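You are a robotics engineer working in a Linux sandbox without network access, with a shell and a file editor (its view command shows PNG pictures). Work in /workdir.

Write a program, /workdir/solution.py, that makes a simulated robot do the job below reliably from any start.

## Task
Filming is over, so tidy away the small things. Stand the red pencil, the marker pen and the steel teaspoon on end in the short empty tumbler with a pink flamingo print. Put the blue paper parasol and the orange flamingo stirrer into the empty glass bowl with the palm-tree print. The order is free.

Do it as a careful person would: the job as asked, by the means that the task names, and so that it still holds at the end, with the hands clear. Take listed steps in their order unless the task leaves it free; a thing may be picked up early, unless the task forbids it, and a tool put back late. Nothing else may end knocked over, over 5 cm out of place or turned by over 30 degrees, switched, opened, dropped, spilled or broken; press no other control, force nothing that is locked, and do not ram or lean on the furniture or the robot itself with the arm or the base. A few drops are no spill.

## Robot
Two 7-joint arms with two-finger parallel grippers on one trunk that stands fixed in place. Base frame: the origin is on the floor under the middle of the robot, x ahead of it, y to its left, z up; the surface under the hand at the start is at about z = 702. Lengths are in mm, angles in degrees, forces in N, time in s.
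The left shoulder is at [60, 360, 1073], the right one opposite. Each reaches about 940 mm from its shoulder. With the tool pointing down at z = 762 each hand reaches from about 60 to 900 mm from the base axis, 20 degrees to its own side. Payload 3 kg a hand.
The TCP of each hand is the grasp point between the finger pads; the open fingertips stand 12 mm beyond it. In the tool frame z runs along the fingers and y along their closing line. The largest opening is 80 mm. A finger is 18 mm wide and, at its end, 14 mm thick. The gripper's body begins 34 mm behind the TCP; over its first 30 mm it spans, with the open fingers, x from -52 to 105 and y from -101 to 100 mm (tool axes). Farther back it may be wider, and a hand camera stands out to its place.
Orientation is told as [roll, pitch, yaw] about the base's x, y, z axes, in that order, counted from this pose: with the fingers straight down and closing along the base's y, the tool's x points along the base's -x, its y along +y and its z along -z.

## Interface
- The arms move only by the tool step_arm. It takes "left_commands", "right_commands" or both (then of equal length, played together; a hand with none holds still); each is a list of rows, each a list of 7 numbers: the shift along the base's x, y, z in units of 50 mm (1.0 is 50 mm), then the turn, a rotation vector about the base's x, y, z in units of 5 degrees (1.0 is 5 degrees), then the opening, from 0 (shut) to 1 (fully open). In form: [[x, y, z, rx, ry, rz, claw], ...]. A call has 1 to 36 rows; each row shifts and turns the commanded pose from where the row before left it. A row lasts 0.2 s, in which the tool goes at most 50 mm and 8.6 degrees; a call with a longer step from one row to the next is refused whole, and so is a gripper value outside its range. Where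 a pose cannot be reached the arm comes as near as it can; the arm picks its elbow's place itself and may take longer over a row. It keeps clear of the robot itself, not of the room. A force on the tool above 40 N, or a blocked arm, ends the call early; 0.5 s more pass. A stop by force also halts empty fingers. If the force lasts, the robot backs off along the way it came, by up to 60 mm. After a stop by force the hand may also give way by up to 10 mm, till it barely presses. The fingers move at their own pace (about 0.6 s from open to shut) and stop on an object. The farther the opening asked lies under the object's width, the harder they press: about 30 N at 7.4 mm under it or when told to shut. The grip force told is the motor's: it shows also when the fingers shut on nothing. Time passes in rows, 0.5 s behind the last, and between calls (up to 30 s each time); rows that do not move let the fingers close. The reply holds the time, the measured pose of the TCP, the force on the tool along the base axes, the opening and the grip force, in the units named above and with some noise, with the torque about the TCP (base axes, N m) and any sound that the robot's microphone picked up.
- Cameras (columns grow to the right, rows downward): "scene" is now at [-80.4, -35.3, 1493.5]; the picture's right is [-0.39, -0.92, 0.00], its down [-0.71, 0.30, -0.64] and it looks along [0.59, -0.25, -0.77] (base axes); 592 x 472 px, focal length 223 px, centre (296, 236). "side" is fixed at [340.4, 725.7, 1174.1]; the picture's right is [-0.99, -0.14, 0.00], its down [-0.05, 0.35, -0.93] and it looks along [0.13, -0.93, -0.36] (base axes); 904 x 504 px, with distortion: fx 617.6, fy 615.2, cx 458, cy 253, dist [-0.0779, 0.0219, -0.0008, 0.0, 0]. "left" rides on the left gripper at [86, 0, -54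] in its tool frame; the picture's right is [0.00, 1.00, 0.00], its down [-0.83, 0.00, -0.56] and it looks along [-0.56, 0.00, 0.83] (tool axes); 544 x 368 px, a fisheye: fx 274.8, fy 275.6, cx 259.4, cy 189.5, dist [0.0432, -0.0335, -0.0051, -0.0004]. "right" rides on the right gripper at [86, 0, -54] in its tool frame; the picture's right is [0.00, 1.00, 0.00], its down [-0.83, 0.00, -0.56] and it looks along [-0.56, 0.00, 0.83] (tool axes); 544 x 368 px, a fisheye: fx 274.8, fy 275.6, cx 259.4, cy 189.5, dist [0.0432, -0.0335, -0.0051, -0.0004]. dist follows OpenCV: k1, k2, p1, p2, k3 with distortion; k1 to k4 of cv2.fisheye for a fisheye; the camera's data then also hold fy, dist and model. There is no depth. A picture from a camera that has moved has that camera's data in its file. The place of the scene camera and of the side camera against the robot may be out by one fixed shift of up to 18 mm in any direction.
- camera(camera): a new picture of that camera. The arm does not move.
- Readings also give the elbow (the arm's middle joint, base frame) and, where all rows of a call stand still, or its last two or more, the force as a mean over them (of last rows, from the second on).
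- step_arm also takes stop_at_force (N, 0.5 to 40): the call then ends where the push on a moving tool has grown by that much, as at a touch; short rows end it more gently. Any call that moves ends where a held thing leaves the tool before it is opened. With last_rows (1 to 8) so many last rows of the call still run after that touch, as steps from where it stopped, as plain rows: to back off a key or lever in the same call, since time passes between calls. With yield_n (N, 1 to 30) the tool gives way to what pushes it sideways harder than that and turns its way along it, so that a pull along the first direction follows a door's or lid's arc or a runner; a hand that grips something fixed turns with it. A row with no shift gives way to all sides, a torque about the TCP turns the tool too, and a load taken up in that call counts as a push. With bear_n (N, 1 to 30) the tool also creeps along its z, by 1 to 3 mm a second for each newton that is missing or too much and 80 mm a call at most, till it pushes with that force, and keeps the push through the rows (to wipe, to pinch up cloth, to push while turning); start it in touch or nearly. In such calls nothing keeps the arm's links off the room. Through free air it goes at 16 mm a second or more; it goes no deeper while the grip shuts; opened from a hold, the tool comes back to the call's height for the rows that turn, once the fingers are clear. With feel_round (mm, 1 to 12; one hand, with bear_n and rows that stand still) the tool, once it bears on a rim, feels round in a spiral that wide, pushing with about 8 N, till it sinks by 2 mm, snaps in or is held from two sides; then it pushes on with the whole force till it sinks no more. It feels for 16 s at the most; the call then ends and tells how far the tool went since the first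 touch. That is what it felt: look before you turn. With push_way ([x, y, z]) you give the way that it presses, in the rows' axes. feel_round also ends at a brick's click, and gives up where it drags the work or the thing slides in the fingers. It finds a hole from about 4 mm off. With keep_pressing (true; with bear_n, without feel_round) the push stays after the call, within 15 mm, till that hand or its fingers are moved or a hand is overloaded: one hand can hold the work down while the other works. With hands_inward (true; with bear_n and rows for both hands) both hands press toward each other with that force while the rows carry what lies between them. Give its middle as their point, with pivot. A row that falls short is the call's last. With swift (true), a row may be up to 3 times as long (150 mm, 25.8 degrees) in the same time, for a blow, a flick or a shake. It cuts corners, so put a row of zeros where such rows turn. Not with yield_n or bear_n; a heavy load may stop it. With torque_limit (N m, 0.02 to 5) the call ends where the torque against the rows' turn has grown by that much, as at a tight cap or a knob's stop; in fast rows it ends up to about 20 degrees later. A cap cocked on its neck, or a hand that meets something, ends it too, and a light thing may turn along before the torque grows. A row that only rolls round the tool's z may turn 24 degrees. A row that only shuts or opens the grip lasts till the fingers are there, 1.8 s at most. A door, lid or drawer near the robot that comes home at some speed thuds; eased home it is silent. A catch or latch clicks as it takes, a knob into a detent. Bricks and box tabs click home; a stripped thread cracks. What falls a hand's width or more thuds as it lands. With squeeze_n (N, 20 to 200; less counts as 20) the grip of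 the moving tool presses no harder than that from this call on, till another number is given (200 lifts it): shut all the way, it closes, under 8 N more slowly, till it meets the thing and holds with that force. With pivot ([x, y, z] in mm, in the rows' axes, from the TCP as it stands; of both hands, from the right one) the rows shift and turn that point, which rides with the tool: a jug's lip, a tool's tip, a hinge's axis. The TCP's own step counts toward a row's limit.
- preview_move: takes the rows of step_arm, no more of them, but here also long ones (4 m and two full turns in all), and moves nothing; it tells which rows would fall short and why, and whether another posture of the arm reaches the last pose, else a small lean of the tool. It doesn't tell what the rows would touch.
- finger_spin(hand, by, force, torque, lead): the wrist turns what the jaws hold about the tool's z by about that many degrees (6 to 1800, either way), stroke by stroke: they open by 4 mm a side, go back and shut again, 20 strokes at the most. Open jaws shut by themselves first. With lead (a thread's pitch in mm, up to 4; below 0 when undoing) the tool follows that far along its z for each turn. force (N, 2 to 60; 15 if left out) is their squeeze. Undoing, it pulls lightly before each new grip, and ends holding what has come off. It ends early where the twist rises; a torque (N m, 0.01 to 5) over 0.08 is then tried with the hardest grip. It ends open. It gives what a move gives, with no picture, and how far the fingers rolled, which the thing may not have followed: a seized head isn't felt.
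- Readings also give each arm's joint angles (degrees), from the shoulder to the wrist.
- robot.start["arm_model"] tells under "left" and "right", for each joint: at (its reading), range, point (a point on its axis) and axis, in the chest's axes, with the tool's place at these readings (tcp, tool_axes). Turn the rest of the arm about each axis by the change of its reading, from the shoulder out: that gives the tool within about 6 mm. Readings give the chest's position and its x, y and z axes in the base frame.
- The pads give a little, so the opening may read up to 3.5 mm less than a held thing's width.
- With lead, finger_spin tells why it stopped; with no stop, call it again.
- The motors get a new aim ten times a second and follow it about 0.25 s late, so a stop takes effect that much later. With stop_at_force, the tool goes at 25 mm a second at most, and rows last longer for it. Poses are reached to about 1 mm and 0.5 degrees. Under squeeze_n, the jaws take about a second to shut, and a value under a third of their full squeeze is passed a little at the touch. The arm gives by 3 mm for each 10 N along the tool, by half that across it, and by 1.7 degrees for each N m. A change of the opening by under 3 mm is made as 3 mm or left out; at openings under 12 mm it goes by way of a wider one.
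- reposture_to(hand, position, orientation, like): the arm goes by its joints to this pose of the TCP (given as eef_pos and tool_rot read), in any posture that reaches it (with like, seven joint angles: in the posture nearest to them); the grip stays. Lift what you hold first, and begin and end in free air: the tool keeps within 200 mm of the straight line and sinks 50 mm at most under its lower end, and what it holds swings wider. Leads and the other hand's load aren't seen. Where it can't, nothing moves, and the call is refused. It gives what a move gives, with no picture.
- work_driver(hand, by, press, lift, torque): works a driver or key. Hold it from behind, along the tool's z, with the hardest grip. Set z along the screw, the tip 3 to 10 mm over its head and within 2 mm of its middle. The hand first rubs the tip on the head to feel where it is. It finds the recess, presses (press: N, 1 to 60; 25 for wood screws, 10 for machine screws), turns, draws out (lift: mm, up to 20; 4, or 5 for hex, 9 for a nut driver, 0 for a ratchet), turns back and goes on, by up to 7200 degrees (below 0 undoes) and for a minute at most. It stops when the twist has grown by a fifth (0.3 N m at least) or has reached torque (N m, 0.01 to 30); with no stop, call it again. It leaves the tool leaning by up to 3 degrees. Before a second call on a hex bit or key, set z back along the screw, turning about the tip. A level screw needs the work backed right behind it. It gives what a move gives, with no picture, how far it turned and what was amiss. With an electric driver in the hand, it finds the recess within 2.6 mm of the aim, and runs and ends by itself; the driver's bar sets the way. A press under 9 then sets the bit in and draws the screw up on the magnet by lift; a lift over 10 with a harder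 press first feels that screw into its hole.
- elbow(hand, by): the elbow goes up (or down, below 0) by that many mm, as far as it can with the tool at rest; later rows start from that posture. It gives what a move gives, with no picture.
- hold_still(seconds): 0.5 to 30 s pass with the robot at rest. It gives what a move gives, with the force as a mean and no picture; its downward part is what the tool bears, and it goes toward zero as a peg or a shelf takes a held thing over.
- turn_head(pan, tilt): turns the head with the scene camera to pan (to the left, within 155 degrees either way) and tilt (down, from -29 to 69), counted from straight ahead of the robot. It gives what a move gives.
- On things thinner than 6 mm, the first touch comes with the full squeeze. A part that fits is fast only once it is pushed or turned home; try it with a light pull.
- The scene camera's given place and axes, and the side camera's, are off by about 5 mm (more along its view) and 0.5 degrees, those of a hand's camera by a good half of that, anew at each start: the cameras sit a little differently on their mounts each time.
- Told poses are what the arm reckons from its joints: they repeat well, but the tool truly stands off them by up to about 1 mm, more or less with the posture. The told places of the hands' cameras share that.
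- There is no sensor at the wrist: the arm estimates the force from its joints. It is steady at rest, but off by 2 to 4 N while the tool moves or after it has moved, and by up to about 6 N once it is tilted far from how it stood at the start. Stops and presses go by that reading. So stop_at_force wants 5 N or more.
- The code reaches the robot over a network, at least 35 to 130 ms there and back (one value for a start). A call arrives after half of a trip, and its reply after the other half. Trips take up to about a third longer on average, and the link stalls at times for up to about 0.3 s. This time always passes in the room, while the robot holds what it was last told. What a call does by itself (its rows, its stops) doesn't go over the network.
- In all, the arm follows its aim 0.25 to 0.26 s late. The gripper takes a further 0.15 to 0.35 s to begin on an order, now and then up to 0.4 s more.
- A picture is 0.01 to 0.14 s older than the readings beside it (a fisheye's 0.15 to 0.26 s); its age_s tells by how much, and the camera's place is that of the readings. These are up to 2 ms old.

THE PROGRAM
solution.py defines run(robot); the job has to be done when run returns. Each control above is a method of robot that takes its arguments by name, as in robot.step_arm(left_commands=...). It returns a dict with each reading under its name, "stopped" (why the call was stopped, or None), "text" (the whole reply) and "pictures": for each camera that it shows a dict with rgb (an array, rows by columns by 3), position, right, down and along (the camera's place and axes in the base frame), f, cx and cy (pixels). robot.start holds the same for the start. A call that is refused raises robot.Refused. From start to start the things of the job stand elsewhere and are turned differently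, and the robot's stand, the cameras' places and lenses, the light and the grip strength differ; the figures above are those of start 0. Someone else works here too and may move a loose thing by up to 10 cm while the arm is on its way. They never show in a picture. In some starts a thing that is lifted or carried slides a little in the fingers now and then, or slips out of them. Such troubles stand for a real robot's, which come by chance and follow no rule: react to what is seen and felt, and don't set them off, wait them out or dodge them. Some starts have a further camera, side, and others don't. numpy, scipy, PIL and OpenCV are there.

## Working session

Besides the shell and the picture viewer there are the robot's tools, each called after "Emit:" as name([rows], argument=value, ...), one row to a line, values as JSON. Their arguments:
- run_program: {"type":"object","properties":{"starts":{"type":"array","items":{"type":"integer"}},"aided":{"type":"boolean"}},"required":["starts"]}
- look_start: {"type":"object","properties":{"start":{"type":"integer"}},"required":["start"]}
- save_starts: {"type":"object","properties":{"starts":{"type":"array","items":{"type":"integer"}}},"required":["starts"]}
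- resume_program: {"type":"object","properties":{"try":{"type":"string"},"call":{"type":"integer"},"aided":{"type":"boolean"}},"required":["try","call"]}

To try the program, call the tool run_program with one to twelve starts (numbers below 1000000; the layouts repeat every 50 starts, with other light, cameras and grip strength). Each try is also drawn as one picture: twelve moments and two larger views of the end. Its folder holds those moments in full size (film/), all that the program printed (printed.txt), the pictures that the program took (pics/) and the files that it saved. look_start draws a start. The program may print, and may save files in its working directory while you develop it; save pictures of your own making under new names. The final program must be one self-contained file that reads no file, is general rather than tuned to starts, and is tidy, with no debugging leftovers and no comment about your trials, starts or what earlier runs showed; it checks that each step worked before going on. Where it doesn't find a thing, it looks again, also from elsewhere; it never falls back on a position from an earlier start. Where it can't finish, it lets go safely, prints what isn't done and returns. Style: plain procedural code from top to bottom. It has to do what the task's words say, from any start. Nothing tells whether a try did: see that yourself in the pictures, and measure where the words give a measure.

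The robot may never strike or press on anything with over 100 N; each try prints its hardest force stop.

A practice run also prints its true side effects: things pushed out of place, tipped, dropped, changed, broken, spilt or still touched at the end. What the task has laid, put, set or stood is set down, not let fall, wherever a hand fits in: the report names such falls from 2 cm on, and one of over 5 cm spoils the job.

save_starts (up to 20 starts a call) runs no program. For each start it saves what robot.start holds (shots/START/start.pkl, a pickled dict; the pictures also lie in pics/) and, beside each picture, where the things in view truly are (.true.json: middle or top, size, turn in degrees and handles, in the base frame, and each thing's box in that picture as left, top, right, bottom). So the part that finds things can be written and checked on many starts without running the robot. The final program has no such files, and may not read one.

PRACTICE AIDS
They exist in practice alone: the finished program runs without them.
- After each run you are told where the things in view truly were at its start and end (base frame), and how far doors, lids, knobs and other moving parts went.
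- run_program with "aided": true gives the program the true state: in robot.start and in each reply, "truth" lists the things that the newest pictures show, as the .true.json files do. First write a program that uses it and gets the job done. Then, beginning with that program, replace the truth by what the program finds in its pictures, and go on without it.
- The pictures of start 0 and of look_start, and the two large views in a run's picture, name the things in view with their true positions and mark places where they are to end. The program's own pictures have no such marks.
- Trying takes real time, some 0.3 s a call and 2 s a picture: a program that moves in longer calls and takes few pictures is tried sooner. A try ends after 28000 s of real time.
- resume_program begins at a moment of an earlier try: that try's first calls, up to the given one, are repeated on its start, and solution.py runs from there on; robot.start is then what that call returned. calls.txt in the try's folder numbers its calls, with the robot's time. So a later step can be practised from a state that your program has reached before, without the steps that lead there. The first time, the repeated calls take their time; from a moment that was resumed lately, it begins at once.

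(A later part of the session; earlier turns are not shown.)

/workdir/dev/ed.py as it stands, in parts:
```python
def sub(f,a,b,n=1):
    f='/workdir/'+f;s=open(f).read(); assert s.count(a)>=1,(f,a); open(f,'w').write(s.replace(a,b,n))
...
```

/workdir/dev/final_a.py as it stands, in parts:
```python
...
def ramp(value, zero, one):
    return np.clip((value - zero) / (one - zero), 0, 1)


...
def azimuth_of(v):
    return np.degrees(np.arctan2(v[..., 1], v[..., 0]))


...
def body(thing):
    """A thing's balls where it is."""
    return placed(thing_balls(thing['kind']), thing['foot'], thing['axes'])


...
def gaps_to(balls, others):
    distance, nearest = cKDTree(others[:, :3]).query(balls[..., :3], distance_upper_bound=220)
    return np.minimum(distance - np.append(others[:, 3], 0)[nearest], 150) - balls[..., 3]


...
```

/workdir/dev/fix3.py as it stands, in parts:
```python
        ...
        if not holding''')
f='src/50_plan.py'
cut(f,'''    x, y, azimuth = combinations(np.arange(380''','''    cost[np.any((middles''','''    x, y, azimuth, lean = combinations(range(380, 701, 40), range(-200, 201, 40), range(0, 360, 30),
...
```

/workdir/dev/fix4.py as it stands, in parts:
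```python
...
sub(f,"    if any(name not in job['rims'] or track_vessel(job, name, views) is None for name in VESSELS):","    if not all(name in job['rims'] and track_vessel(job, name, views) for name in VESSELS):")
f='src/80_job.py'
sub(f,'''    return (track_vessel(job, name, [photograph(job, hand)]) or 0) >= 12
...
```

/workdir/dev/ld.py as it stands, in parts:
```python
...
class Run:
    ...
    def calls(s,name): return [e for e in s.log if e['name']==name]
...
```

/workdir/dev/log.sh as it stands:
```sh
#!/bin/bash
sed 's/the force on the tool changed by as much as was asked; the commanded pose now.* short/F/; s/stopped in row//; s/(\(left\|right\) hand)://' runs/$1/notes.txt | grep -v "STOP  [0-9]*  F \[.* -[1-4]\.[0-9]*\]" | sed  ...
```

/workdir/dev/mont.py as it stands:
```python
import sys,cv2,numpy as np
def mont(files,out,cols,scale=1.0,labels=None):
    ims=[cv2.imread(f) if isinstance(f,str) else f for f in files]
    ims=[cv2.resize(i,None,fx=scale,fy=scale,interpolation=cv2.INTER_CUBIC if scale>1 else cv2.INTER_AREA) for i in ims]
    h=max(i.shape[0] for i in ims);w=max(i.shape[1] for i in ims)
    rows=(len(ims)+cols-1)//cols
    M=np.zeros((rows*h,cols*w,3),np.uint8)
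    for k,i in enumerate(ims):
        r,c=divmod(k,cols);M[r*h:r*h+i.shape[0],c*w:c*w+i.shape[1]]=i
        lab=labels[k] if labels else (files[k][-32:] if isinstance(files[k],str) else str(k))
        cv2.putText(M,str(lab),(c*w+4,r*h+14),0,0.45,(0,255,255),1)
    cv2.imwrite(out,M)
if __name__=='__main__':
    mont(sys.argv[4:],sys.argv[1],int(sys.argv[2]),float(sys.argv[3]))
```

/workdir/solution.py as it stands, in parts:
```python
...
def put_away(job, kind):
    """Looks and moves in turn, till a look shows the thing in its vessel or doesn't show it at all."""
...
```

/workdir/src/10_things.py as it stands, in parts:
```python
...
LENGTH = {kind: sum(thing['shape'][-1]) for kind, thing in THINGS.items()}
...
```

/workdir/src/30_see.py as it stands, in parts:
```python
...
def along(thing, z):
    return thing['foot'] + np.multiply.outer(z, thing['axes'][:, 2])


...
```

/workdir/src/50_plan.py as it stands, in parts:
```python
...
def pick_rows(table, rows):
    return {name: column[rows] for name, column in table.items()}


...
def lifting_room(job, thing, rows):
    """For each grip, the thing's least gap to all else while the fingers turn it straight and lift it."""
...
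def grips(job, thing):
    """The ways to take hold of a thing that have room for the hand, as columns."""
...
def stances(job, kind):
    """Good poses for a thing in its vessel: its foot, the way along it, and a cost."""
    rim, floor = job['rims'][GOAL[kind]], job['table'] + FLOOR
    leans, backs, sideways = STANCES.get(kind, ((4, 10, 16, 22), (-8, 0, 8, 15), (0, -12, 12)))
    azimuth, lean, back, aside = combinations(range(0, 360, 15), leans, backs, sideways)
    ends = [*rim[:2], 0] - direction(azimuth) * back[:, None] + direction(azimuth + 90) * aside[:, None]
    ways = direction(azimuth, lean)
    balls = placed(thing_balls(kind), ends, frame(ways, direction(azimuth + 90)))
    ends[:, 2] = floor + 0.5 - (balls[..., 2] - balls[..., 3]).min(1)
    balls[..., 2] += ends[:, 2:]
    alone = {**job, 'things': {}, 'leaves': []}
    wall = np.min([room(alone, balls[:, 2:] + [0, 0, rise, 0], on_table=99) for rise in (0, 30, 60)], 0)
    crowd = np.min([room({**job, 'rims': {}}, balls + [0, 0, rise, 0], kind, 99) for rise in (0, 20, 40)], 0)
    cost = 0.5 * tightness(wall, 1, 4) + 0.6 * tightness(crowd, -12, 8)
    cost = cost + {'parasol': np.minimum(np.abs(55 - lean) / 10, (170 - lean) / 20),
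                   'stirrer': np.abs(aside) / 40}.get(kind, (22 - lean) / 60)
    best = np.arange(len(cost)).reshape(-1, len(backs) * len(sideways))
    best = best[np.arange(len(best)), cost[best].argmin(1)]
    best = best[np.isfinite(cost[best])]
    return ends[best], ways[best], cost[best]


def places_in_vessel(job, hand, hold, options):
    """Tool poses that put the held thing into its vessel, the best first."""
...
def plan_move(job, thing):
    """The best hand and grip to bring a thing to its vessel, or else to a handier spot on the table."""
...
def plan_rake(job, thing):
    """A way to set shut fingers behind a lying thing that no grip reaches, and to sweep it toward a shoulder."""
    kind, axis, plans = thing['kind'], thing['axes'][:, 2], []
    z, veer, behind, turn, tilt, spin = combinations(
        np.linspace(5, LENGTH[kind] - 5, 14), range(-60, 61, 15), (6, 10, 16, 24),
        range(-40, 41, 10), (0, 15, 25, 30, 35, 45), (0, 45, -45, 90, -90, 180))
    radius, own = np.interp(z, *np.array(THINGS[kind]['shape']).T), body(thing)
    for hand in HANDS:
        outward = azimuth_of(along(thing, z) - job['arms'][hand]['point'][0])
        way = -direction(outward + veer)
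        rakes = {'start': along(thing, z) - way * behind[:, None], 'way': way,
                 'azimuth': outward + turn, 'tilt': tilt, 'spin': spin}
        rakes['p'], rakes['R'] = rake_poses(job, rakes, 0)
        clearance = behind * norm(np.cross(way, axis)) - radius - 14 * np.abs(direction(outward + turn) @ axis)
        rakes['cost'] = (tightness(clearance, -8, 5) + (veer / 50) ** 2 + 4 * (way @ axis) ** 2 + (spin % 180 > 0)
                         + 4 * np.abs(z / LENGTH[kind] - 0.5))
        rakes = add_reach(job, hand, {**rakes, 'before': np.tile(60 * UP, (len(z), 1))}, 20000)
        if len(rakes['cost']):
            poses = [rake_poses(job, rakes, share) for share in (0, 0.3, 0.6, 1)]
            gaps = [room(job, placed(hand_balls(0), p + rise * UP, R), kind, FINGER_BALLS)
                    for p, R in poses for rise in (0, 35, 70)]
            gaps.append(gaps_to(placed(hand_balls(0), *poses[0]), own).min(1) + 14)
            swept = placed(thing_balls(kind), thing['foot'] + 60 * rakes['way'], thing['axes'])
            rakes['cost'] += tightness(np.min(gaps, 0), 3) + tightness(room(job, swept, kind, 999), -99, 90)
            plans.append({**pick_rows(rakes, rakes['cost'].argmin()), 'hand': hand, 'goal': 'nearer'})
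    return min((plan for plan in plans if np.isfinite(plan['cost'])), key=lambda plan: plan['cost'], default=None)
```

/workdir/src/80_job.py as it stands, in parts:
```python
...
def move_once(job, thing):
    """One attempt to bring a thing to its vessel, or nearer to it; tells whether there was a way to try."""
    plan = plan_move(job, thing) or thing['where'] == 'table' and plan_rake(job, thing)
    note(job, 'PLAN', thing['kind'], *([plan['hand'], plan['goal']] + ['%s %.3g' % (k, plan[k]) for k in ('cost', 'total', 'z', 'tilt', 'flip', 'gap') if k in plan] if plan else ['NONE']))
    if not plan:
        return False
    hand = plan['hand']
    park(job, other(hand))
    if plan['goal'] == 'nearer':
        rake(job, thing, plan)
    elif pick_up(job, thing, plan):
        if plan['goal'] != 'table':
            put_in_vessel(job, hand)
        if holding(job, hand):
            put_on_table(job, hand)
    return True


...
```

```bash
cd /workdir && cat src/70_know* src/90_debug*; diff <(python3 -c "
import re,glob
print(open('dev/final_a.py').read())") /dev/null | wc -l; cat dev/build.py dev/odd.sh dev/lint.py
```

```text
# ---------------------------------------------------------------- keeping track of the things

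def survey(job, aside):
    """Pictures of the whole table from both hands."""
    views = []
    for hand in HANDS:
        park(job, other(hand))
        job['gap'][hand] = 80
        for x, y, height, azimuth, tilt, spin in SURVEY[hand]:
            go_to(job, hand, [x + aside[0], y + aside[1], job['table'] + height], tool_pose(azimuth, tilt, spin))
            views.append(photograph(job, hand))
    return views


def map_vessels(job, views):
    """Finds all vessels and foliage, and among the vessels the two that the task names."""
    table, (low, high) = job['table'], TABLE_SEARCH + [[50, -40], [-20, -40]]
    found = find_rims(views, low, high, table + np.arange(66, 125, 4), np.arange(28, 120, 2.))
    rims = [rim for score, rim in found if score > 0.22]
    job['leaves'], job['rims'], job['things'] = find_leaves(views, table, rims), dict(enumerate(rims)), {}
    for name, (radius, height, colour) in VESSELS.items():
        fits = {}
        for key, rim in job['rims'].items():
            if abs(rim[3] - radius) < 6 and abs(rim[2] - table - height) < 10:
                printed, filled = print_and_filling(views, rim, table, colour)
                fits[key] = ramp(printed, 0.003, 0.012) - filled
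        if fits and max(fits.values()) > 0.45:
            job['rims'][name] = np.r_[job['rims'].pop(max(fits, key=fits.get))[:2], table + height, radius]


def sight_vessel(job, name, views):
    """The best rim near a vessel's known place: its score, the way to it, and how many views show both places."""
    rim = job['rims'][name]
    views = best_views(views, rim[:3], 4)
    found = find_rims(views, rim[:2] - 125, rim[:2] + 125, [rim[2]], [0.988 * rim[3] - 0.5])
    found = [(score - norm(new[:2] - rim[:2]) / 2000, new) for score, new in found[:4]
             if not any(overlap(new, rest) for key, rest in job['rims'].items() if key != name)]
    score, new = max(found, key=lambda pair: pair[0], default=(0, rim))
    rings = np.vstack([round_points(circle, [rim[3]], [rim[2]]) for circle in (rim, new)])
    witnesses = sum(np.isnan(sample(view, rings, 'light')).mean(1).max() < 0.4 for view in views)
    return score, np.r_[new[:2] - rim[:2], 0], witnesses


def track_vessel(job, name, views):
    """Follows a vessel, and what is in it, to where the views show it; tells whether they leave no doubt."""
    score, moved, witnesses = sight_vessel(job, name, views)
    note(job, 'track', name, round(score, 2), moved.round(1)[:2], witnesses) if 0 < score < 0.2 or norm(moved) > 5 else None
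    if score < 0.14 or norm(moved) > 8 and (score < 0.18 or witnesses < 2):
        return False
    job['rims'][name][:3] += moved
    for thing in job['things'].values():
        if thing['where'] == name:
            thing['foot'] = thing['foot'] + moved
    return True


def check_vessel(job, hand, name, views):
    """Tracks a vessel, with pictures of its own if the given views don't show it."""
    more = []
    while not track_vessel(job, name, more or views) and len(more) < 3:
        more.append(look_at(job, hand, job['rims'][name][None, :3], more))
    note(job, 'checked', name, len(more)) if len(more) > 1 else None


def vessel_at(job, point):
    for name in OPEN_VESSELS:
        rim = job['rims'].get(name)
        if rim is not None and norm(point[:2] - rim[:2]) < rim[3] and point[2] < rim[2] + 10:
            return name
    return 'table'


def lookalikes(job, kind):
    """What is known and could be taken for this thing, as balls: the other red thing, or all that is like steel."""
    kinds = {'teaspoon': THINGS, 'stirrer': ['pencil'], 'pencil': ['stirrer']}.get(kind, [])
    balls = [body(thing) + [0, 0, 0, 1] for name, thing in job['things'].items() if thing['seen'] and name in kinds]
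    if kind == 'teaspoon' and 'tumbler' in job['rims']:
        rim = job['rims']['tumbler']
        balls.append(np.c_[rim[:3] + (rim[3] - 1) * direction(np.arange(0, 360, 3)), np.full(120, 1.5)])
    return balls


def recognise(job, kind, views, low, high, expected, least):
    """Finds a thing in a stretch of the table, lying or in a vessel, and keeps its pose; None if it isn't seen."""
    table, low, high = job['table'], np.maximum(low, job['area'][0]), np.minimum(high, job['area'][1])
    job['things'].pop(kind, None)
    if np.any(high - low < 10):
        return None
    if balls := lookalikes(job, kind):
        views = [blanked(view, np.vstack(balls)) for view in views]
    fits = []
    if kind != 'parasol':
        fits += [find_leaning(kind, name, views, table, rim) for name, rim in job['rims'].items()
                 if (name == expected or name in VESSELS) and np.all((rim[:2] > low - 30) & (rim[:2] < high + 30))]
    if kind != 'parasol' and kind in GOAL:
        fits.append(find_lying(kind, views, table, low, high, list(job['rims'].values()) + job['ruled_out'][kind]))

    def merit(fit):
        if fit['where'] == 'table':
            return fit['score'] + {'parasol': 0.2, 'stirrer': 0.1}.get(kind, 0)
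        behind_glass = {'teaspoon': 0.25, 'pencil': 0.42}.get(kind, 0.35)
        return fit['score'] + behind_glass * (fit['where'] == expected or kind == 'parasol')

    if kind in HEADS and all(fit['score'] < 0.62 for fit in fits):
        where = 'glass' if (kind, expected) == ('parasol', 'glass') else 'aloft'
        fit = find_aloft(kind, views, table, low, high, where)
        end = lower_end(kind, fit['foot'][None], fit['axes'][None])[0][0]
        fits.append({**fit, 'where': vessel_at(job, end), 'score': fit['score'] - 0.15 * (kind != 'parasol')})
    best = max(fits, key=merit, default=None)
    note(job, 'rec', kind, *['%.3s %.2f' % (f['where'], f['score']) for f in fits], *([along(best, LENGTH[kind] / 2).round(), best['axes'][:, 2].round(2)] if best else []))
    if best and merit(best) > least:
        job['things'][kind] = {**best, 'seen': True}
    return job['things'].get(kind)


def map_glass(job, views):
    """Finds the tall glass that the parasol stands in, and the straw that is to stay there."""
    spot = along(job['things']['parasol'], 40)
    heights, radii = spot[2] + np.arange(10, 65, 2), np.arange(26, 42, 2.)
    rims = find_rims(best_views(views, spot, 5), spot - 45, spot + 45, heights, radii)
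    job['rims']['glass'] = rims[0][1] + [0, 0, 1, 1] if rims else np.r_[spot[:2], spot[2] + 40, 40]
    job['things']['parasol']['where'] = 'glass'
    note(job, 'glass', job['rims']['glass'].round(1))
    recognise(job, 'straw', views, spot[:2] - 40, spot[:2] + 40, 'glass', 0.9)


def take_stock(job, views, least):
    """Finds the vessels, and every thing whose place isn't known. Only a close look can show a thing as put away."""
    if not all(name in job['rims'] and track_vessel(job, name, views) for name in VESSELS):
        map_vessels(job, views)
    for kind in ('parasol', 'marker', 'pencil', 'stirrer', 'teaspoon'):
        if kind not in job['things']:
            expected = GOAL[kind] if kind in job['put_in'] else 'glass' if kind == 'stirrer' else 'table'
            thing = recognise(job, kind, views, *job['area'], expected, least + 0.1 * (expected != 'table'))
            if thing and thing['where'] == GOAL[kind]:
                thing['seen'] = False
            if kind == 'parasol' and thing and 'glass' not in job['rims'] and thing['foot'][2] > job['table'] + 30:
                map_glass(job, views)


def look_for(job, kind):
    """Takes a close look where a thing is thought to be, then farther round; gives the thing as it is seen, or None."""
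    thing = job['things'][kind]
    where, spot = thing['where'], along(thing, LENGTH[kind] / 2)
    points = along(thing, LENGTH[kind] * np.linspace(0.7 if where == 'glass' else 0, 1, 5))
    if where == 'table' and not thing['seen']:
        points = np.array([[*spot[:2], job['table']]])
    hand, views, found = nearer_hand(spot), [], None
    park(job, other(hand))
    if where == 'table':
        del job['things'][kind]
    for count, reach in ((2 if where == 'table' and kind not in HEADS else 3, 125), (4, 125), (6, 250)):
        while len(views) < count:
            views.append(look_at(job, hand, points, views))
        if where == 'glass':
            track_vessel(job, where, views)
        for name in VESSELS:
            if norm(job['rims'][name][:2] - spot[:2]) < 300:
                check_vessel(job, hand, name, views)
        if found := recognise(job, kind, views, spot[:2] - reach, spot[:2] + reach, where, 0.64):
            break
    if not found and where == 'table' and thing['seen']:
        job['ruled_out'][kind].append(np.r_[spot, 50])
    if found and found['where'] != 'table':
        look_at_neighbours(job, found, views)
    return found


def look_at_neighbours(job, thing, views):
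    """Updates the other things in a thing's vessel, which it may have nudged."""
    spot = job['rims'][thing['where']][:2]
    for kind in ('straw', 'parasol', 'marker', 'pencil'):
        known = job['things'].get(kind)
        if known and known is not thing and known['where'] == thing['where']:
            job['things'][kind] = recognise(job, kind, views, spot - 110, spot + 110, known['where'], 0.68) or known


def still_there(job, hand, thing):
    """Whether the hand's camera shows the thing in its known place, or a closer look has confirmed that place."""
    kind, views, lying = thing['kind'], [photograph(job, hand)], thing['where'] == 'table'
    fits = [fit_pose(kind, where, views, thing['foot'][None], thing['axes'][None], [(1.5, 1.5, 0), (0, 0, 1)], 1)
            for where in (('table', 'glare') if lying else (thing['where'],))]
    best = max(fits, key=lambda fit: fit['score'])
    note(job, 'pregrip', round(best['score'], 2), (along(best, 70) - along(thing, 70)).round(1)) if best['score'] < 0.7 or norm(best['foot'] - thing['foot']) > 5 else None
    if best['score'] > (0.45 if lying else 0.3) and norm(best['foot'] - thing['foot']) < 9:
        return True
    middle = along(thing, LENGTH[kind] / 2)
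    job['doubted'].append(middle)
    return np.sum(norm(np.array(job['doubted']) - middle) < 7) > 1


def check_hold(job, hand, from_aside, own):
    """Measures how the thing has swung or slid in the fingers, and keeps its new pose if the views leave no doubt."""
    hold, (p, R) = job['hold'][hand], pose(job, hand)
    kind, way = hold['kind'], hold['axes'][:, 2]
    widest = 90 if kind in EITHER_END else 45
    swing, slide, aside = combinations(np.arange(-widest, widest + 1, 1.5), range(-24, 25, 4), range(-6, 7, 3))
    turns = rotation(np.outer(swing, [0, 1, 0]))
    feet = hold['foot'] + np.outer(slide, way) + np.outer(aside, np.cross(way, [0, 1, 0]))
    feet, axes = p + np.einsum('nij,nj->ni', turns, feet) @ R.T, R @ turns @ hold['axes']

    def strayed(feet, axes):
        off = (feet - p) @ R - hold['foot']
        return np.maximum(norm(off), norm(off + LENGTH[kind] * (axes[..., 2] @ R - way)))

    def between_pads(feet, axes):
        feet, ways = (feet - p) @ R, axes[..., 2] @ R
        off_pads = norm(np.cross(feet, ways) - np.cross(hold['foot'], way))
        slid = np.abs(dot(feet, ways) - hold['foot'] @ way)
        return -0.02 * (off_pads - 7).clip(0) - 0.02 * (slid - 25).clip(0) - 0.5 * np.abs(ways[:, 1])

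    same, free = (fit_pose(kind, 'hand', [from_aside, from_aside, own], feet, axes, [(2, 2, 2)] * 2, 3, allowed)
                  for allowed in (lambda *poses: -0.1 * (strayed(*poses) - 7).clip(0), between_pads))
    note(job, 'hold', kind, '%.2f %.2f' % (same['score'], free['score']), 'by', strayed(free['foot'], free['axes']).round(), 'gap', job['now'][hand + '_finger_gap'])
    if free['score'] > max(0.48, same['score'] + (0.24 if kind == 'teaspoon' else 0.19)):
        hold.update(hold_of(free, p, R), loose=True)
    elif hold.get('loose') and same['score'] > 0.48:
        hold.update(hold_of(same, p, R))

import copy as _copy, pickle as _pickle
_LOG = []
_N = [0]
def note(job, *words):
    if 'robot' not in job: return print('%4.0f' % job['now']['t'] if 'now' in job else '', *words)
    with open('notes.txt', 'a') as f: print('%4.0f' % job['now']['t'], *[w.tolist() if isinstance(w, np.generic) else w for w in words], file=f)
def _snap(job):
    return _copy.deepcopy({k: ({a: b for a, b in v.items() if a not in ('pictures', 'arm_model', 'text')} if k == 'now' else v) for k, v in job.items() if k != 'robot'})
def _ids(x):
    if isinstance(x, dict) and 'rgb' in x: return ('view', x['id'])
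    if isinstance(x, (list, tuple)): return [_ids(y) for y in x]
    return _copy.deepcopy(x)
def _logged(name):
    inner = globals()[name]
    def outer(job, *a, **k):
        entry = {'name': name, 'job': _snap(job), 'args': _ids(a), 'kw': _ids(k), 'pic': _N[0]}
        _LOG.append(entry)
        out = inner(job, *a, **k)
        entry['out'] = _ids(out)
        return out
    globals()[name] = outer
class _Robot:
    def __init__(self, robot): self._r = robot
    def __getattr__(self, name): return getattr(self._r, name)
    def camera(self, **k):
        out = self._r.camera(**k)
        _N[0] += 1
        self._truth = out.get('truth')
        _LOG.append({'name': 'truth', 'pic': _N[0], 'truth': out.get('truth')})
        return out
_blanked = blanked
def blanked(view, balls):
    fresh = 'id' not in view
    view = _blanked(view, balls)
    if fresh:
        view['id'] = _N[0]
        if _N[0]: _LOG.append({'name': 'view', 'pic': _N[0], 'hand': view['hand'], 'balls': balls})
    return view
_run = run
def run(robot):
    for name in ('recognise', 'check_hold', 'track_vessel', 'pick_up', 'still_there', 'map_vessels', 'plan_move', 'let_go'):
        if name in globals(): _logged(name)
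    try:
        _run(_Robot(robot))
    finally:
        _pickle.dump(_LOG, open('log.pkl', 'wb'))
1501
import glob,sys,re
final='final' in sys.argv
parts=[open(f).read().strip('\n') for f in sorted(glob.glob('/workdir/src/*.py')) if not(final and 'debug' in f)]
s='\n\n\n'.join(parts)+'\n'
if final: s=''.join(l for l in s.splitlines(True) if 'note(job' not in l)
compile(s,'solution.py','exec');open('/workdir/solution.py','w').write(s);print(len(s.splitlines()),'lines')
#!/bin/bash
# only the unusual lines of the notes
for d in runs/$1*; do echo "== $d"; bash dev/log.sh $(basename $d) | awk '
/ rec /{ if ($1>70) { best=0; for(i=4;i<=NF;i++){ if($i ~ /^(tum|bow|gla|tab)$/){ s=$(i+1); if($i!="tab"||$3=="parasol") s+=0.3; if(s>best) best=s } } if (best<0.72 && $3!="straw") print }; next}
/PLAN/{ if ($4=="NONE"||$5=="table"||$5=="nearer"||$9>7.5) print; next}
/ hold /{ if ($5>$4+0.12) print; next}
/lowered/{ if ($4>6) print; next}
/ place /{ if ($NF!=99 || $5>5) print; next}
/ grip /{ next}
/pregrip/{ if ($3<0.42) print; next}
/track glass 0.1[4-9]/{next}
/ glass \[/{next}
{print}'; done
import ast,builtins
src=open('/workdir/solution.py').read();t=ast.parse(src)
loads={n.id for n in ast.walk(t) if isinstance(n,ast.Name) and isinstance(n.ctx,ast.Load)}
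for n in t.body:
    if isinstance(n,ast.FunctionDef):
        if n.name not in loads and n.name!='run': print('unused function',n.name)
        st={x.id for x in ast.walk(n) if isinstance(x,ast.Name) and isinstance(x.ctx,ast.Store)}|{a.arg for x in ast.walk(n) if isinstance(x,ast.arguments) for a in x.args}
        ld={x.id for x in ast.walk(n) if isinstance(x,ast.Name) and isinstance(x.ctx,ast.Load)}
        for v in st-ld-{'_'}: print(n.name,'unused',v)
    if isinstance(n,ast.Assign):
        for x in ast.walk(n.targets[0]):
            if isinstance(x,ast.Name) and x.id not in loads: print('unused const',x.id)
    if isinstance(n,(ast.Import,ast.ImportFrom)):
        for a in n.names:
            if (a.asname or a.name) not in loads: print('unused import',a.name)
stores={n.id for n in ast.walk(t) if isinstance(n,ast.Name) and isinstance(n.ctx,ast.Store)}|{a.arg for x in ast.walk(t) if isinstance(x,ast.arguments) for a in x.args+([x.vararg] if x.vararg else [])+([x.kwarg] if x.kwarg else [])}|{n.name for n in ast.walk(t) if isinstance(n,(ast.FunctionDef,ast.ExceptHandler))}|{a.asname or a.name for n in ast.walk(t) if isinstance(n,(ast.Import,ast.ImportFrom)) for a in n.names}
print('undefined',loads-stores-set(dir(builtins)))
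```

```bash
cd /workdir && ls runs/030_start3439 && ls runs/030_start3439/film && cat runs/030_start3439/notes.txt | grep -v " track \| look " | head -70
```

```text
calls.txt
film
film.png
log.pkl
notes.txt
pics
printed.txt
solution.py
00_0s.png
01_43s.png
02_149s.png
03_229s.png
04_369s.png
05_536s.png
06_823s.png
07_1136s.png
08_1415s.png
09_1667s.png
10_2062s.png
11_2309s.png
  58 rec parasol tab 0.66 [870.  18. 829.] [-0.42 -0.06  0.9 ]
  58 glass [879.7  19.5 862.9  31. ]
  58 rec straw gla 0.92 [892.  16. 824.] [0.29 0.01 0.96]
  58 rec marker tum 0.21 bow 0.30 tab 0.91 [ 651. -143.  711.] [ 0.97 -0.25  0.  ]
  58 rec pencil tum 0.04 bow 0.05 tab 0.87 [345. 158. 706.] [-1.   -0.03  0.  ]
  58 rec stirrer tum 0.01 bow 0.00 gla 0.72 tab 0.12 [895.  30. 812.] [-0.06  0.25  0.97]
  58 rec teaspoon tum 0.27 bow 0.48 tab 0.79 [698. 210. 709.] [-1.    0.03  0.  ]
 112 rec parasol gla 0.74 [870.  18. 831.] [-0.43 -0.04  0.9 ]
 112 rec straw gla 0.85 [894.  16. 827.] [0.25 0.01 0.97]
 112 PLAN parasol left bowl cost 0.358 total 2.78 z 106 tilt 90 flip -1 gap 16
 133 pregrip 0.65 [-2.5 -1.9  0. ]
 139 grip parasol 2.4 for 2.5 [ 0.7 -0.1  0.6]
 142 place parasol cost 2.4 tilt 35 az -44 change 99
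 153 hold parasol 0.65 0.65 by 3.0 gap 2.4
 161 lowered, short 0.9
 187 rec parasol bow 0.62 [ 623. -280.  727.] [-0.71  0.61  0.35]
 218 rec stirrer gla 0.74 tab 0.30 [891.  29. 810.] [-0.06  0.26  0.96]
 218 rec straw gla 0.86 [895.  15. 826.] [0.24 0.04 0.97]
 218 PLAN stirrer left bowl cost 2.68 total 4.01 z 177 tilt 35 flip -1 gap 40
 247 grip stirrer 4.2 for 20.0 [-0.  -0.3  1.1]
 251 place stirrer cost 1.3 tilt 0 az 119 change 99
 265 hold stirrer 0.59 0.58 by 8.0 gap 3.8
 272 lowered, short 1.2
 297 rec stirrer bow 0.83 tab 0.34 [ 615. -249.  767.] [-0.51  0.8   0.33]
 297 rec parasol bow 0.61 [ 624. -279.  726.] [-0.72  0.6   0.34]
 317 rec teaspoon tab 0.85 [696. 209. 709.] [-1.    0.05  0.  ]
 317 PLAN teaspoon left tumbler cost 0.76 total 3.18 z 90 tilt 25 flip 1 gap 27
 334 left STOP stopped in row 10 (left hand): the force on the tool changed by as much as was asked; the commanded pose now l short [ 0.4  0.  -1.7]
 340 grip teaspoon 6.6 for 7.0 [-0.3  0.1  0.7]
 343 place teaspoon cost 2.4 tilt 49 az -165 change 99
 354 hold teaspoon 0.56 0.56 by 5.0 gap 6.3
 361 lowered, short 1.1
 387 rec teaspoon tum 0.63 tab 0.39 [503. -35. 767.] [-0.55 -0.22  0.81]
 411 rec marker tum 0.27 bow 0.24 tab 0.85 [ 650. -145.  711.] [ 0.97 -0.24  0.  ]
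 411 PLAN marker right tumbler cost 12 total 14.6 z 20 tilt -12 flip -1 gap 65
 437 grip marker 16.4 for 18.0 [-0.6 -0.2 -0.5]
 440 place marker cost 2.6 tilt 62 az 180 change 99
 450 hold marker 0.14 0.61 by 111.0 gap 16.8
 450 place marker cost 1.5 tilt 39 az -162 change 16
 463 hold marker 0.68 0.74 by 13.0 gap 16.8
 471 lowered, short 0.9
 524 checked tumbler 3
 537 checked bowl 2
 537 rec marker tum 0.10 tab 0.92 [ 408. -162.  711.] [-0.47  0.88  0.  ]
 537 PLAN marker right tumbler cost 8.1 total 10.7 z 20 tilt -12 flip -1 gap 47
 561 right STOP stopped in row 10 (right hand): the force on the tool changed by as much as was asked; the commanded pose now  short [-0.3  0.1 -1.5]
 569 grip marker 16.8 for 18.0 [ 0.3 -0.1  0.5]
 572 place marker cost 2.6 tilt 61 az 179 change 99
 666 checked tumbler 3
 666 rec marker tum 0.15 tab 0.94 [620.  81. 711.] [-0.86  0.51  0.  ]
 666 PLAN marker right tumbler cost 0.304 total 2.29 z 118 tilt 25 flip 1 gap 38
 700 grip marker 16.1 for 18.0 [0.4 0.6 0.3]
 703 place marker cost 2.0 tilt 55 az -180 change 99
 793 checked tumbler 3
 793 rec marker tum 0.12 tab 0.93 [578.  81. 711.] [-0.85  0.52  0.  ]
 793 PLAN marker right tumbler cost 0.221 total 2.2 z 118 tilt 25 flip 1 gap 38
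 823 right STOP stopped in row 10 (right hand): the force on the tool changed by as much as was asked; the commanded pose now  short [ 0.9 -0.2 -1.4]
 829 grip marker 16.1 for 18.0 [-0.8  0.2  0.3]
 832 place marker cost 2.0 tilt 55 az -179 change 99
 924 checked tumbler 3
 924 rec marker tum 0.00 tab 0.94 [583.  77. 711.] [-0.86  0.51  0.  ]
 924 PLAN marker right tumbler cost 0.257 total 2.24 z 118 tilt 25 flip 1 gap 38
 950 pregrip 0.06 [-1.6  0.2  0. ]
 976 checked tumbler 3
 976 rec marker tum 0.00 tab 0.73 [526.  32. 711.] [-0.79  0.61  0.  ]
 976 PLAN marker right tumbler cost 0.735 total 2.72 z 118 tilt 25 flip 1 gap 38
 998 pregrip 0.95 [-6.9 -0.1  0. ]
1008 grip marker 16.1 for 18.0 [ 0.  -0.8  0.2]
1011 place marker cost 2.0 tilt 55 az 179 change 99
1105 checked tumbler 3
```

```bash
cd /workdir && cat > dev/t_3439.py <<'E'
import sys; sys.path.insert(0,'/workdir/dev')
import ld; from ld import *
ld.note=lambda *a:None
r=Run('030_start3439')
for e in r.calls('pick_up'):
    th,pl=e['args'];job=e['job']
    if th['kind']!='marker': continue
    print(job['now']['t'],th['foot'],th['axes'][:,2],{k:v for k,v in job['rims'].items()})
    for k,t in job['things'].items(): print('  ',k,t['where'],t['foot'],along(t,LENGTH[k]))
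    g=grips(job,th); g=pick_rows(g,np.isfinite(g['cost']))
    lr=lifting_room(job,th,g)
    print(len(g['cost']))
    for i in np.argsort(g['cost'])[:25]: print('   cost %.1f z %d tilt %d flip %d skew %d room %.0f gap %d'%(g['cost'][i],g['z'][i],g['tilt'][i],g['flip'][i],g['skew'][i],lr[i],g['gap'][i]), g['R'][i][:,2])
    t0=time.time();k=plan_rake(job,th);print('rake',time.time()-t0,k and {a:b for a,b in k.items() if a not in('R',)})
    break
E
python3 dev/t_3439.py
```

```text
411.4 [ 584.43 -128.58  711.  ] [ 0.97 -0.24  0.  ] {1: array([ 311.9 , -179.97,  776.  ,   70.  ]), 2: array([ 848.3 , -205.93,  816.  ,  112.  ]), 3: array([ 928.09, -359.94,  788.  ,   34.  ]), 4: array([ 330.06, -340.05,  772.  ,   72.  ]), 5: array([ 545.94, -524.05,  784.  ,   48.  ]), 7: array([ 471.78, -348.03,  788.  ,   36.  ]), 'tumbler': array([517.44, -31.43, 787.  ,  35.5 ]), 'bowl': array([ 625.94, -273.93,  783.  ,   85.  ]), 'glass': array([879.61,  19.87, 862.91,  31.  ])}
   pencil table [430.9  160.57 705.5 ] [258.96 156.25 705.5 ]
   straw glass [867.4   10.59 714.  ] [922.03  20.02 937.22]
   stirrer bowl [ 665.24 -325.5   735.28] [ 565.48 -169.33  799.11]
   parasol bowl [ 659.89 -307.74  709.06] [ 587.41 -247.1   743.27]
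   teaspoon tumbler [542.06 -19.19 711.06] [465.2  -50.   823.94]
   marker table [ 584.43 -128.58  711.  ] [ 715.57 -160.64  711.  ]
1
   cost 23.2 z 20 tilt -12 flip -1 skew -40 room -9 gap 65 [ 0.08 -0.33 -0.94]
rake 51.712380170822144 {'start': array([ 642.36, -159.19,  711.  ]), 'way': array([ 0.19,  0.98, -0.  ]), 'azimuth': np.float64(-80.70795986469511), 'tilt': np.float64(30.0), 'spin': np.float64(45.0), 'p': array([ 642.36, -159.19,  720.52]), 'cost': np.float64(6.963105963795169), 'before': array([ 0.,  0., 60.]), 'q': array([  30.91,   66.21,   13.59,   75.58,   27.4 ,   19.62, -115.91]), 'hand': 'left', 'goal': 'nearer'}
```

```bash
cd /workdir && cat dev/resume.py dev/ed.py dev/t_p.py; awk '{print}' runs/030_start3439/calls.txt | sed -n 1,3p | cut -c1-200; awk '$0 ~ /t *=? *(38[5-9]|39[0-9])/' runs/030_start3439/calls.txt | cut -c1-160 | head; ls runs | tail -30; grep -l "nearer" runs/*/notes.txt
```

```text
# usage: resume.py RUN NAME KIND INDEX body_file : builds solution.py that restores the logged job and runs the body
import pickle,sys,subprocess,glob
subprocess.run(['python3','/workdir/dev/build.py'])
run,name,kind,index,body=sys.argv[1:6]
log=pickle.load(open(f'/workdir/runs/{run}/log.pkl','rb'))
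kd=lambda a: a['kind'] if isinstance(a,dict) else a
e=[e for e in log if e['name']==name and (kind=='-' or kd(e['args'][0])==kind)][int(index)]
t=e['job']['now']['t'];e['job'].setdefault('doubted',[]);e['job'].setdefault('misses',{k:[] for k in e['job']['shifts']})
print('call',[l for l in open(f'/workdir/runs/{run}/calls.txt') if abs(float(l.split()[1])-t)<0.5])
open('/workdir/solution.py','a').write(f'''

_tidy = tidy
def tidy(job):
    job.update({{k: v for k, v in _pickle.loads({pickle.dumps(e['job'])!r}).items() if k != 'now'}})
'''+''.join('    '+l for l in open(body)))
def sub(f,a,b,n=1):
    f='/workdir/'+f;s=open(f).read(); assert s.count(a)>=1,(f,a); open(f,'w').write(s.replace(a,b,n))
def cut(f,a,b,new):
    f='/workdir/'+f;s=open(f).read(); i=s.index(a); j=s.index(b,i) if b else len(s); open(f,'w').write(s[:i]+new+s[j:])
import sys,json;sys.path.insert(0,'dev')
from ld import *
import collections
def truth_job(s):
    T={}
    for f in glob.glob(f'/workdir/shots/{s}/pics/*.true.json'):
        d=json.load(open(f));T.update(truth_of(d if isinstance(d,list) else d['things']))
    st=pickle.load(open(f'/workdir/shots/{s}/start.pkl','rb'))
    sh=T['paper cocktail parasol']['centre'][1]-19 if 'paper cocktail parasol' in T else T['palm-print tumbler']['centre'][1]+350;S=np.array([0,sh,0.])
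    job={'table':702.,'arms':{h:arm_model(st,h) for h in HANDS},'things':{},'shifts':collections.Counter(),'misses':{k:[] for k in GOAL}}
    job['corners']=np.array([[255,-520],[915,285+sh]])
    job['rims']={'tumbler':np.r_[T['flamingo tumbler']['centre'][:2],787,35.5],'bowl':np.r_[T['medium palm-print bowl']['centre'][:2],783,85],'glass':np.array([879,20+sh,862,31]),
       1:np.array([310,-180+sh,775,72]),2:np.array([330,-340+sh,775,72]),3:np.array([470,-350+sh,787,36]),4:np.array([850,-206+sh,815,113])}
    job['leaves']=np.array([[740+120*np.cos(a),-470+sh+120*np.sin(a),z,28] for a in np.arange(0,6.3,.4) for z in (800,860)])
    for k,n,h in (('pencil','pencil',705.5),('marker','marker pen',711),('teaspoon','teaspoon',709)):
        d=-direction(T[n]['yaw']);job['things'][k]={'kind':k,'foot':np.r_[T[n]['centre'][:2],h]-d*LENGTH[k]/2,'axes':frame(d,np.cross(UP,d)),'where':'table'}
    for k,pt,z,a,x in (('parasol',[851,17,869],93.5,[-.435,-.04,.9],[0,1,0]),('stirrer',[891,47,874],164.5,[0,.26,.96],[0,1,0]),('straw',[924,16,937],230,[.29,-.02,.96],[0,1,0])):
        job['things'][k]={'kind':k,'foot':pt+S-z*unit(a),'axes':frame(a,np.array(x,float)),'where':'glass'}
    return job
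if __name__=='__main__':
  for s in map(int,sys.argv[1:]):
    job=truth_job(s)
    for k in GOAL:
        t0=time.time();pl=plan_move(job,job['things'][k])
        if pl is None: print(s,k,'NONE');job['things'].pop(k);continue
        sk=norm(rotation_vector(pl['R']@pl['straight'].T))
        print(s,k[:4],pl['hand'][0],pl['goal'][:4],'%.1f/%.1f z%d t%d f%d sk%d ro%.2f'%(pl['cost'],pl['total'],pl['z'],pl['tilt'],pl['flip'],sk,pl['R'][2,1]),end=' ')
        if pl['goal']!='table':
            P=pick_rows(places_in_vessel(job,pl['hand'],pl['hold'],stances(job,k)),0);h=pl['hold'];th={'kind':k,'foot':P['p']+P['R']@h['foot'],'axes':P['R']@h['axes'],'where':GOAL[k]}
            print('| hang %d tilt %d az %d lean %d laz %d'%(125-P['before'][2]-4*(GOAL[k]=='bowl'),lean_of(-P['R'][:,2]),azimuth_of(P['R'][:,2]),lean_of(th['axes'][:,2]),azimuth_of(th['axes'][:,2])),end=' ')
            if k=='parasol':
                a=azimuth_of(th['axes'][:,2]);th['axes']=frame(direction(a,70),UP)
            if k=='teaspoon':
                a=azimuth_of(th['axes'][:,2]);th['axes']=frame(direction(a,35),UP);th['foot']=np.r_[job['rims']['tumbler'][:2],710]-22*direction(a)
            job['things'][k]=th
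        else: job['things'].pop(k)
        print('%.0fs'%(time.time()-t0))
1 0.1 s camera
2 0.2 s camera
3 3.8 s step_arm
024_start614
025_start554
026_start1629
027_start1629
028_start2029
028_start2123
028_start2215
028_start2324
028_start2428
028_start2525
028_start2620
028_start2706
028_start2809
028_start554
029_start30
029_start31
029_start32
029_start33
029_start34
029_start35
029_start36
029_start37
029_start38
029_start39
030_start1421
030_start30
030_start3112
030_start3235
030_start3333
030_start3439
runs/012_start3/notes.txt
runs/015_start11/notes.txt
runs/021_start453/notes.txt
runs/024_start453/notes.txt
```

```bash
cd /workdir && python3 - <<'E'
import sys; sys.path.insert(0,'dev')
from ed import *
sub('src/80_job.py',"""    plan = plan_move(job, thing) or thing['where'] == 'table' and plan_rake(job, thing)
""","""    plan = plan_move(job, thing)
    if thing['where'] == 'table' and (not plan or plan['cost'] > 15):
        plan = plan_rake(job, thing) or plan
""")
sub('src/50_plan.py',"""    best = np.arange(len(cost)).reshape(-1, len(backs) * len(sideways))
""","""    lying = [body(thing) for name, thing in job['things'].items() if name != kind and thing['where'] == 'table']
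    if kind == 'stirrer' and lying:  # its head sticks out over the rim, where a hand may need room later
        cost = cost + 2 * ramp(gaps_to(balls, np.vstack(lying)).min(1), 130, 70)
    best = np.arange(len(cost)).reshape(-1, len(backs) * len(sideways))
""")
sub('src/50_plan.py','''    """A way to set shut fingers behind a lying thing that no grip reaches, and to sweep it toward a shoulder."""''','''    """A way to set shut fingers behind a lying thing that no good grip reaches, and to sweep it toward a shoulder."""''')
E
grep -h PLAN runs/02[1-9]*/notes.txt runs/030*/notes.txt | awk '$7>9{print}' ; cat > dev/t_3439b.py <<'E'
import sys; sys.path.insert(0,'/workdir/dev')
import ld; from ld import *
ld.note=lambda *a:None
r=Run('030_start3439')
for e in r.calls('pick_up'):
    th,pl=e['args'];job=e['job']
    if th['kind']!='stirrer': continue
    ends,ways,cost=stances(job,'stirrer')
    print(np.c_[azimuth_of(ways),cost].round(1).tolist())
    pl=plan_move(job,th);P=pick_rows(places_in_vessel(job,pl['hand'],pl['hold'],stances(job,'stirrer')),0)
    print(pl['hand'],pl['cost'],pl['total'],azimuth_of(P['R']@pl['hold']['axes'][:,2]))
    break
E
python3 dev/t_3439b.py
```

```text
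 298 PLAN teaspoon left nearer cost 12.8 tilt 30
 302 PLAN teaspoon left nearer cost 13.2 tilt 30
 394 PLAN teaspoon left table cost 12.5 total 19.5 z 60 tilt 25 flip 1 gap 33
 417 PLAN teaspoon left table cost 19.4 total 26.4 z 75 tilt 35 flip 1 gap 49
 411 PLAN marker right tumbler cost 12 total 14.6 z 20 tilt -12 flip -1 gap 65
[[0.0, 1.2], [15.0, 1.8], [30.0, 2.0], [45.0, 2.0], [60.0, 2.2], [75.0, 2.2], [90.0, 2.4], [105.0, 2.6], [120.0, 2.1], [135.0, 1.9], [150.0, 1.4], [165.0, 1.3], [180.0, 1.1], [-165.0, 1.4], [-150.0, 1.7], [-135.0, 1.8], [-120.0, 2.0], [-105.0, 3.4], [-60.0, 3.1], [-45.0, 2.2], [-30.0, 1.8], [-15.0, 1.6]]
left 2.641647231063828 4.411653608507381 165.0
```

```bash
cd /workdir && cat > /tmp/body.txt <<'E'
for kind in ('marker', 'pencil'):
    put_away(job, kind)
E
python3 dev/resume.py 030_start3439 pick_up marker 0 /tmp/body.txt; tail -8 solution.py | cut -c1-150
```

```text
1589 lines
call ['133 411.4 s step_arm\n', '134 411.5 s camera\n']
        _pickle.dump(_LOG, open('log.pkl', 'wb'))


_tidy = tidy
def tidy(job):
    job.update({k: v for k, v in _pickle.loads(b'\x80\x04\x95(*\x00\x00\x00\x00\x00\x00}\x94(\x8c\x03now\x94}\x94(\x8c\x07stopped\x94N\x8c\x01t\x94G@y
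    for kind in ('marker', 'pencil'):
        put_away(job, kind)
```

Emit:
resume_program(try="030_start3439", call=134, aided=true)

```text
start 3439: the program ran to its end; ended at 668 s after 79 calls; force stops 0; side effects: none; picture: runs/031_start3439/film.png
truly, at the start (base frame, mm): pencil middle [347.0, 160.0, 706.0], turned 2.0 degrees; flamingo tumbler middle [517.0, -31.0, 745.0], turned 91.0 degrees; marker pen middle [650.0, -142.0, 711.0], turned 166.0 degrees; teaspoon middle [697.0, 210.0, 709.0], turned -3.0 degrees; paper cocktail parasol middle [871.0, 19.0, 830.0], turned -85.0 degrees; medium palm-print bowl middle [625.0, -275.0, 742.0], turned -85.0 degrees; flamingo stirrer middle [888.0, 29.0, 808.0], turned -89.0 degrees; palm-print tumbler middle [470.0, -350.0, 745.0], turned -90.0 degrees; potted climbing plant middle [740.0, -470.0, 815.0], turned -90.0 degrees; big palm-print bowl middle [850.0, -206.0, 758.0], turned -90.0 degrees; small nursery pot middle [545.0, -520.0, 744.0], turned -90.0 degrees; small flamingo bowl middle [330.0, -340.0, 738.0], turned -90.0 degrees; small palm-print bowl middle [310.0, -180.0, 738.0], turned -90.0 degrees
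truly, at the end (base frame, mm): pencil middle [504.0, -36.0, 792.0], turned -115.0 degrees; flamingo tumbler middle [518.0, -32.0, 745.0], turned 91.0 degrees; marker pen middle [505.0, -47.0, 775.0], turned -174.0 degrees; teaspoon middle [503.0, -36.0, 767.0], turned 22.0 degrees; paper cocktail parasol middle [622.0, -279.0, 725.0], turned -138.0 degrees; medium palm-print bowl middle [625.0, -275.0, 742.0], turned -85.0 degrees; flamingo stirrer middle [614.0, -248.0, 767.0], turned 127.0 degrees; flour scoop middle [380.0, -570.0, 723.0], turned -90.0 degrees; small nursery pot middle [545.0, -520.0, 744.0], turned -90.0 degrees; wooden spoon middle [250.0, -570.0, 710.0], turned -90.0 degrees; small flamingo bowl middle [330.0, -340.0, 738.0], turned -90.0 degrees; palm-print tumbler middle [470.0, -350.0, 745.0], turned -90.0 degrees; potted tradescantia middle [316.0, -862.0, 863.0], turned -90.0 degrees; kitchen scale tare button middle [499.0, -780.0, 721.0], slid to -0.0 (shut 0.0, open 2.0)
truly, parts that move: kitchen scale tare button slides from 0 (shut) to 2 (open) mm: -0 at the start, -0 to -0 on the way, -0 at the end; left table drawer slides from 0 (shut) to 300 (open) mm: 0 at the start, 0 to 0 on the way, 0 at the end; pull-out reading board slides from 0 (shut) to 150 (open) mm: 150 at the start, 150 to 150 on the way, 150 at the end
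All put away.
```

```bash
cd /workdir && cat runs/031_start3439/notes.txt | grep -v " track \| look " | cut -c1-170; python3 dev/build.py
```

```text
 419 rec marker tum 0.36 bow 0.24 tab 0.86 [ 652. -143.  711.] [ 0.97 -0.23  0.  ]
 419 PLAN marker left nearer cost 6.55 tilt 25
 465 left STOP stopped in row 11 (left hand): the force on the tool changed by as much as was asked; the commanded pose now l short [ 0.9 -0.4 -0.7]
 490 rec marker tum 0.21 tab 0.84 [678. -57. 711.] [ 0.8 -0.6  0. ]
 490 PLAN marker right tumbler cost 2.16 total 4.97 z 20 tilt -12 flip -1 gap 38
 511 grip marker 17.1 for 18.0 [ 0.5 -0.   0.3]
 514 place marker cost 2.8 tilt 62 az 180 change 99
 522 hold marker 0.85 0.86 by 9.0 gap 17.1
 530 right STOP stopped in row 21 (right hand): the force on the tool changed by as much as was asked; the commanded pose now  short [-0.1  0.5 -6.8]
 530 lowered, short 6.8
 560 rec marker tum 0.56 tab 0.18 [507. -45. 778.] [ 0.47  0.02 -0.88]
 577 rec pencil tab 0.99 [346. 160. 706.] [-1.   -0.03  0.  ]
 577 PLAN pencil left tumbler cost 0.543 total 2.24 z 28 tilt -25 flip -1 gap 27
 599 left STOP stopped in row 10 (left hand): the force on the tool changed by as much as was asked; the commanded pose now l short [-0.2  0.2 -1.6]
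 605 grip pencil 6.3 for 7.4 [ 0.3 -0.3  0.8]
 608 place pencil cost 1.7 tilt 55 az -142 change 99
 620 hold pencil 0.92 0.91 by 6.0 gap 6.3
 628 lowered, short 0.4
 651 rec pencil tum 0.89 tab 0.34 [505. -35. 790.] [ 0.15  0.35 -0.93]
 651 rec marker tum 0.54 tab 0.34 [507. -47. 780.] [ 0.47  0.01 -0.88]
1589 lines
```

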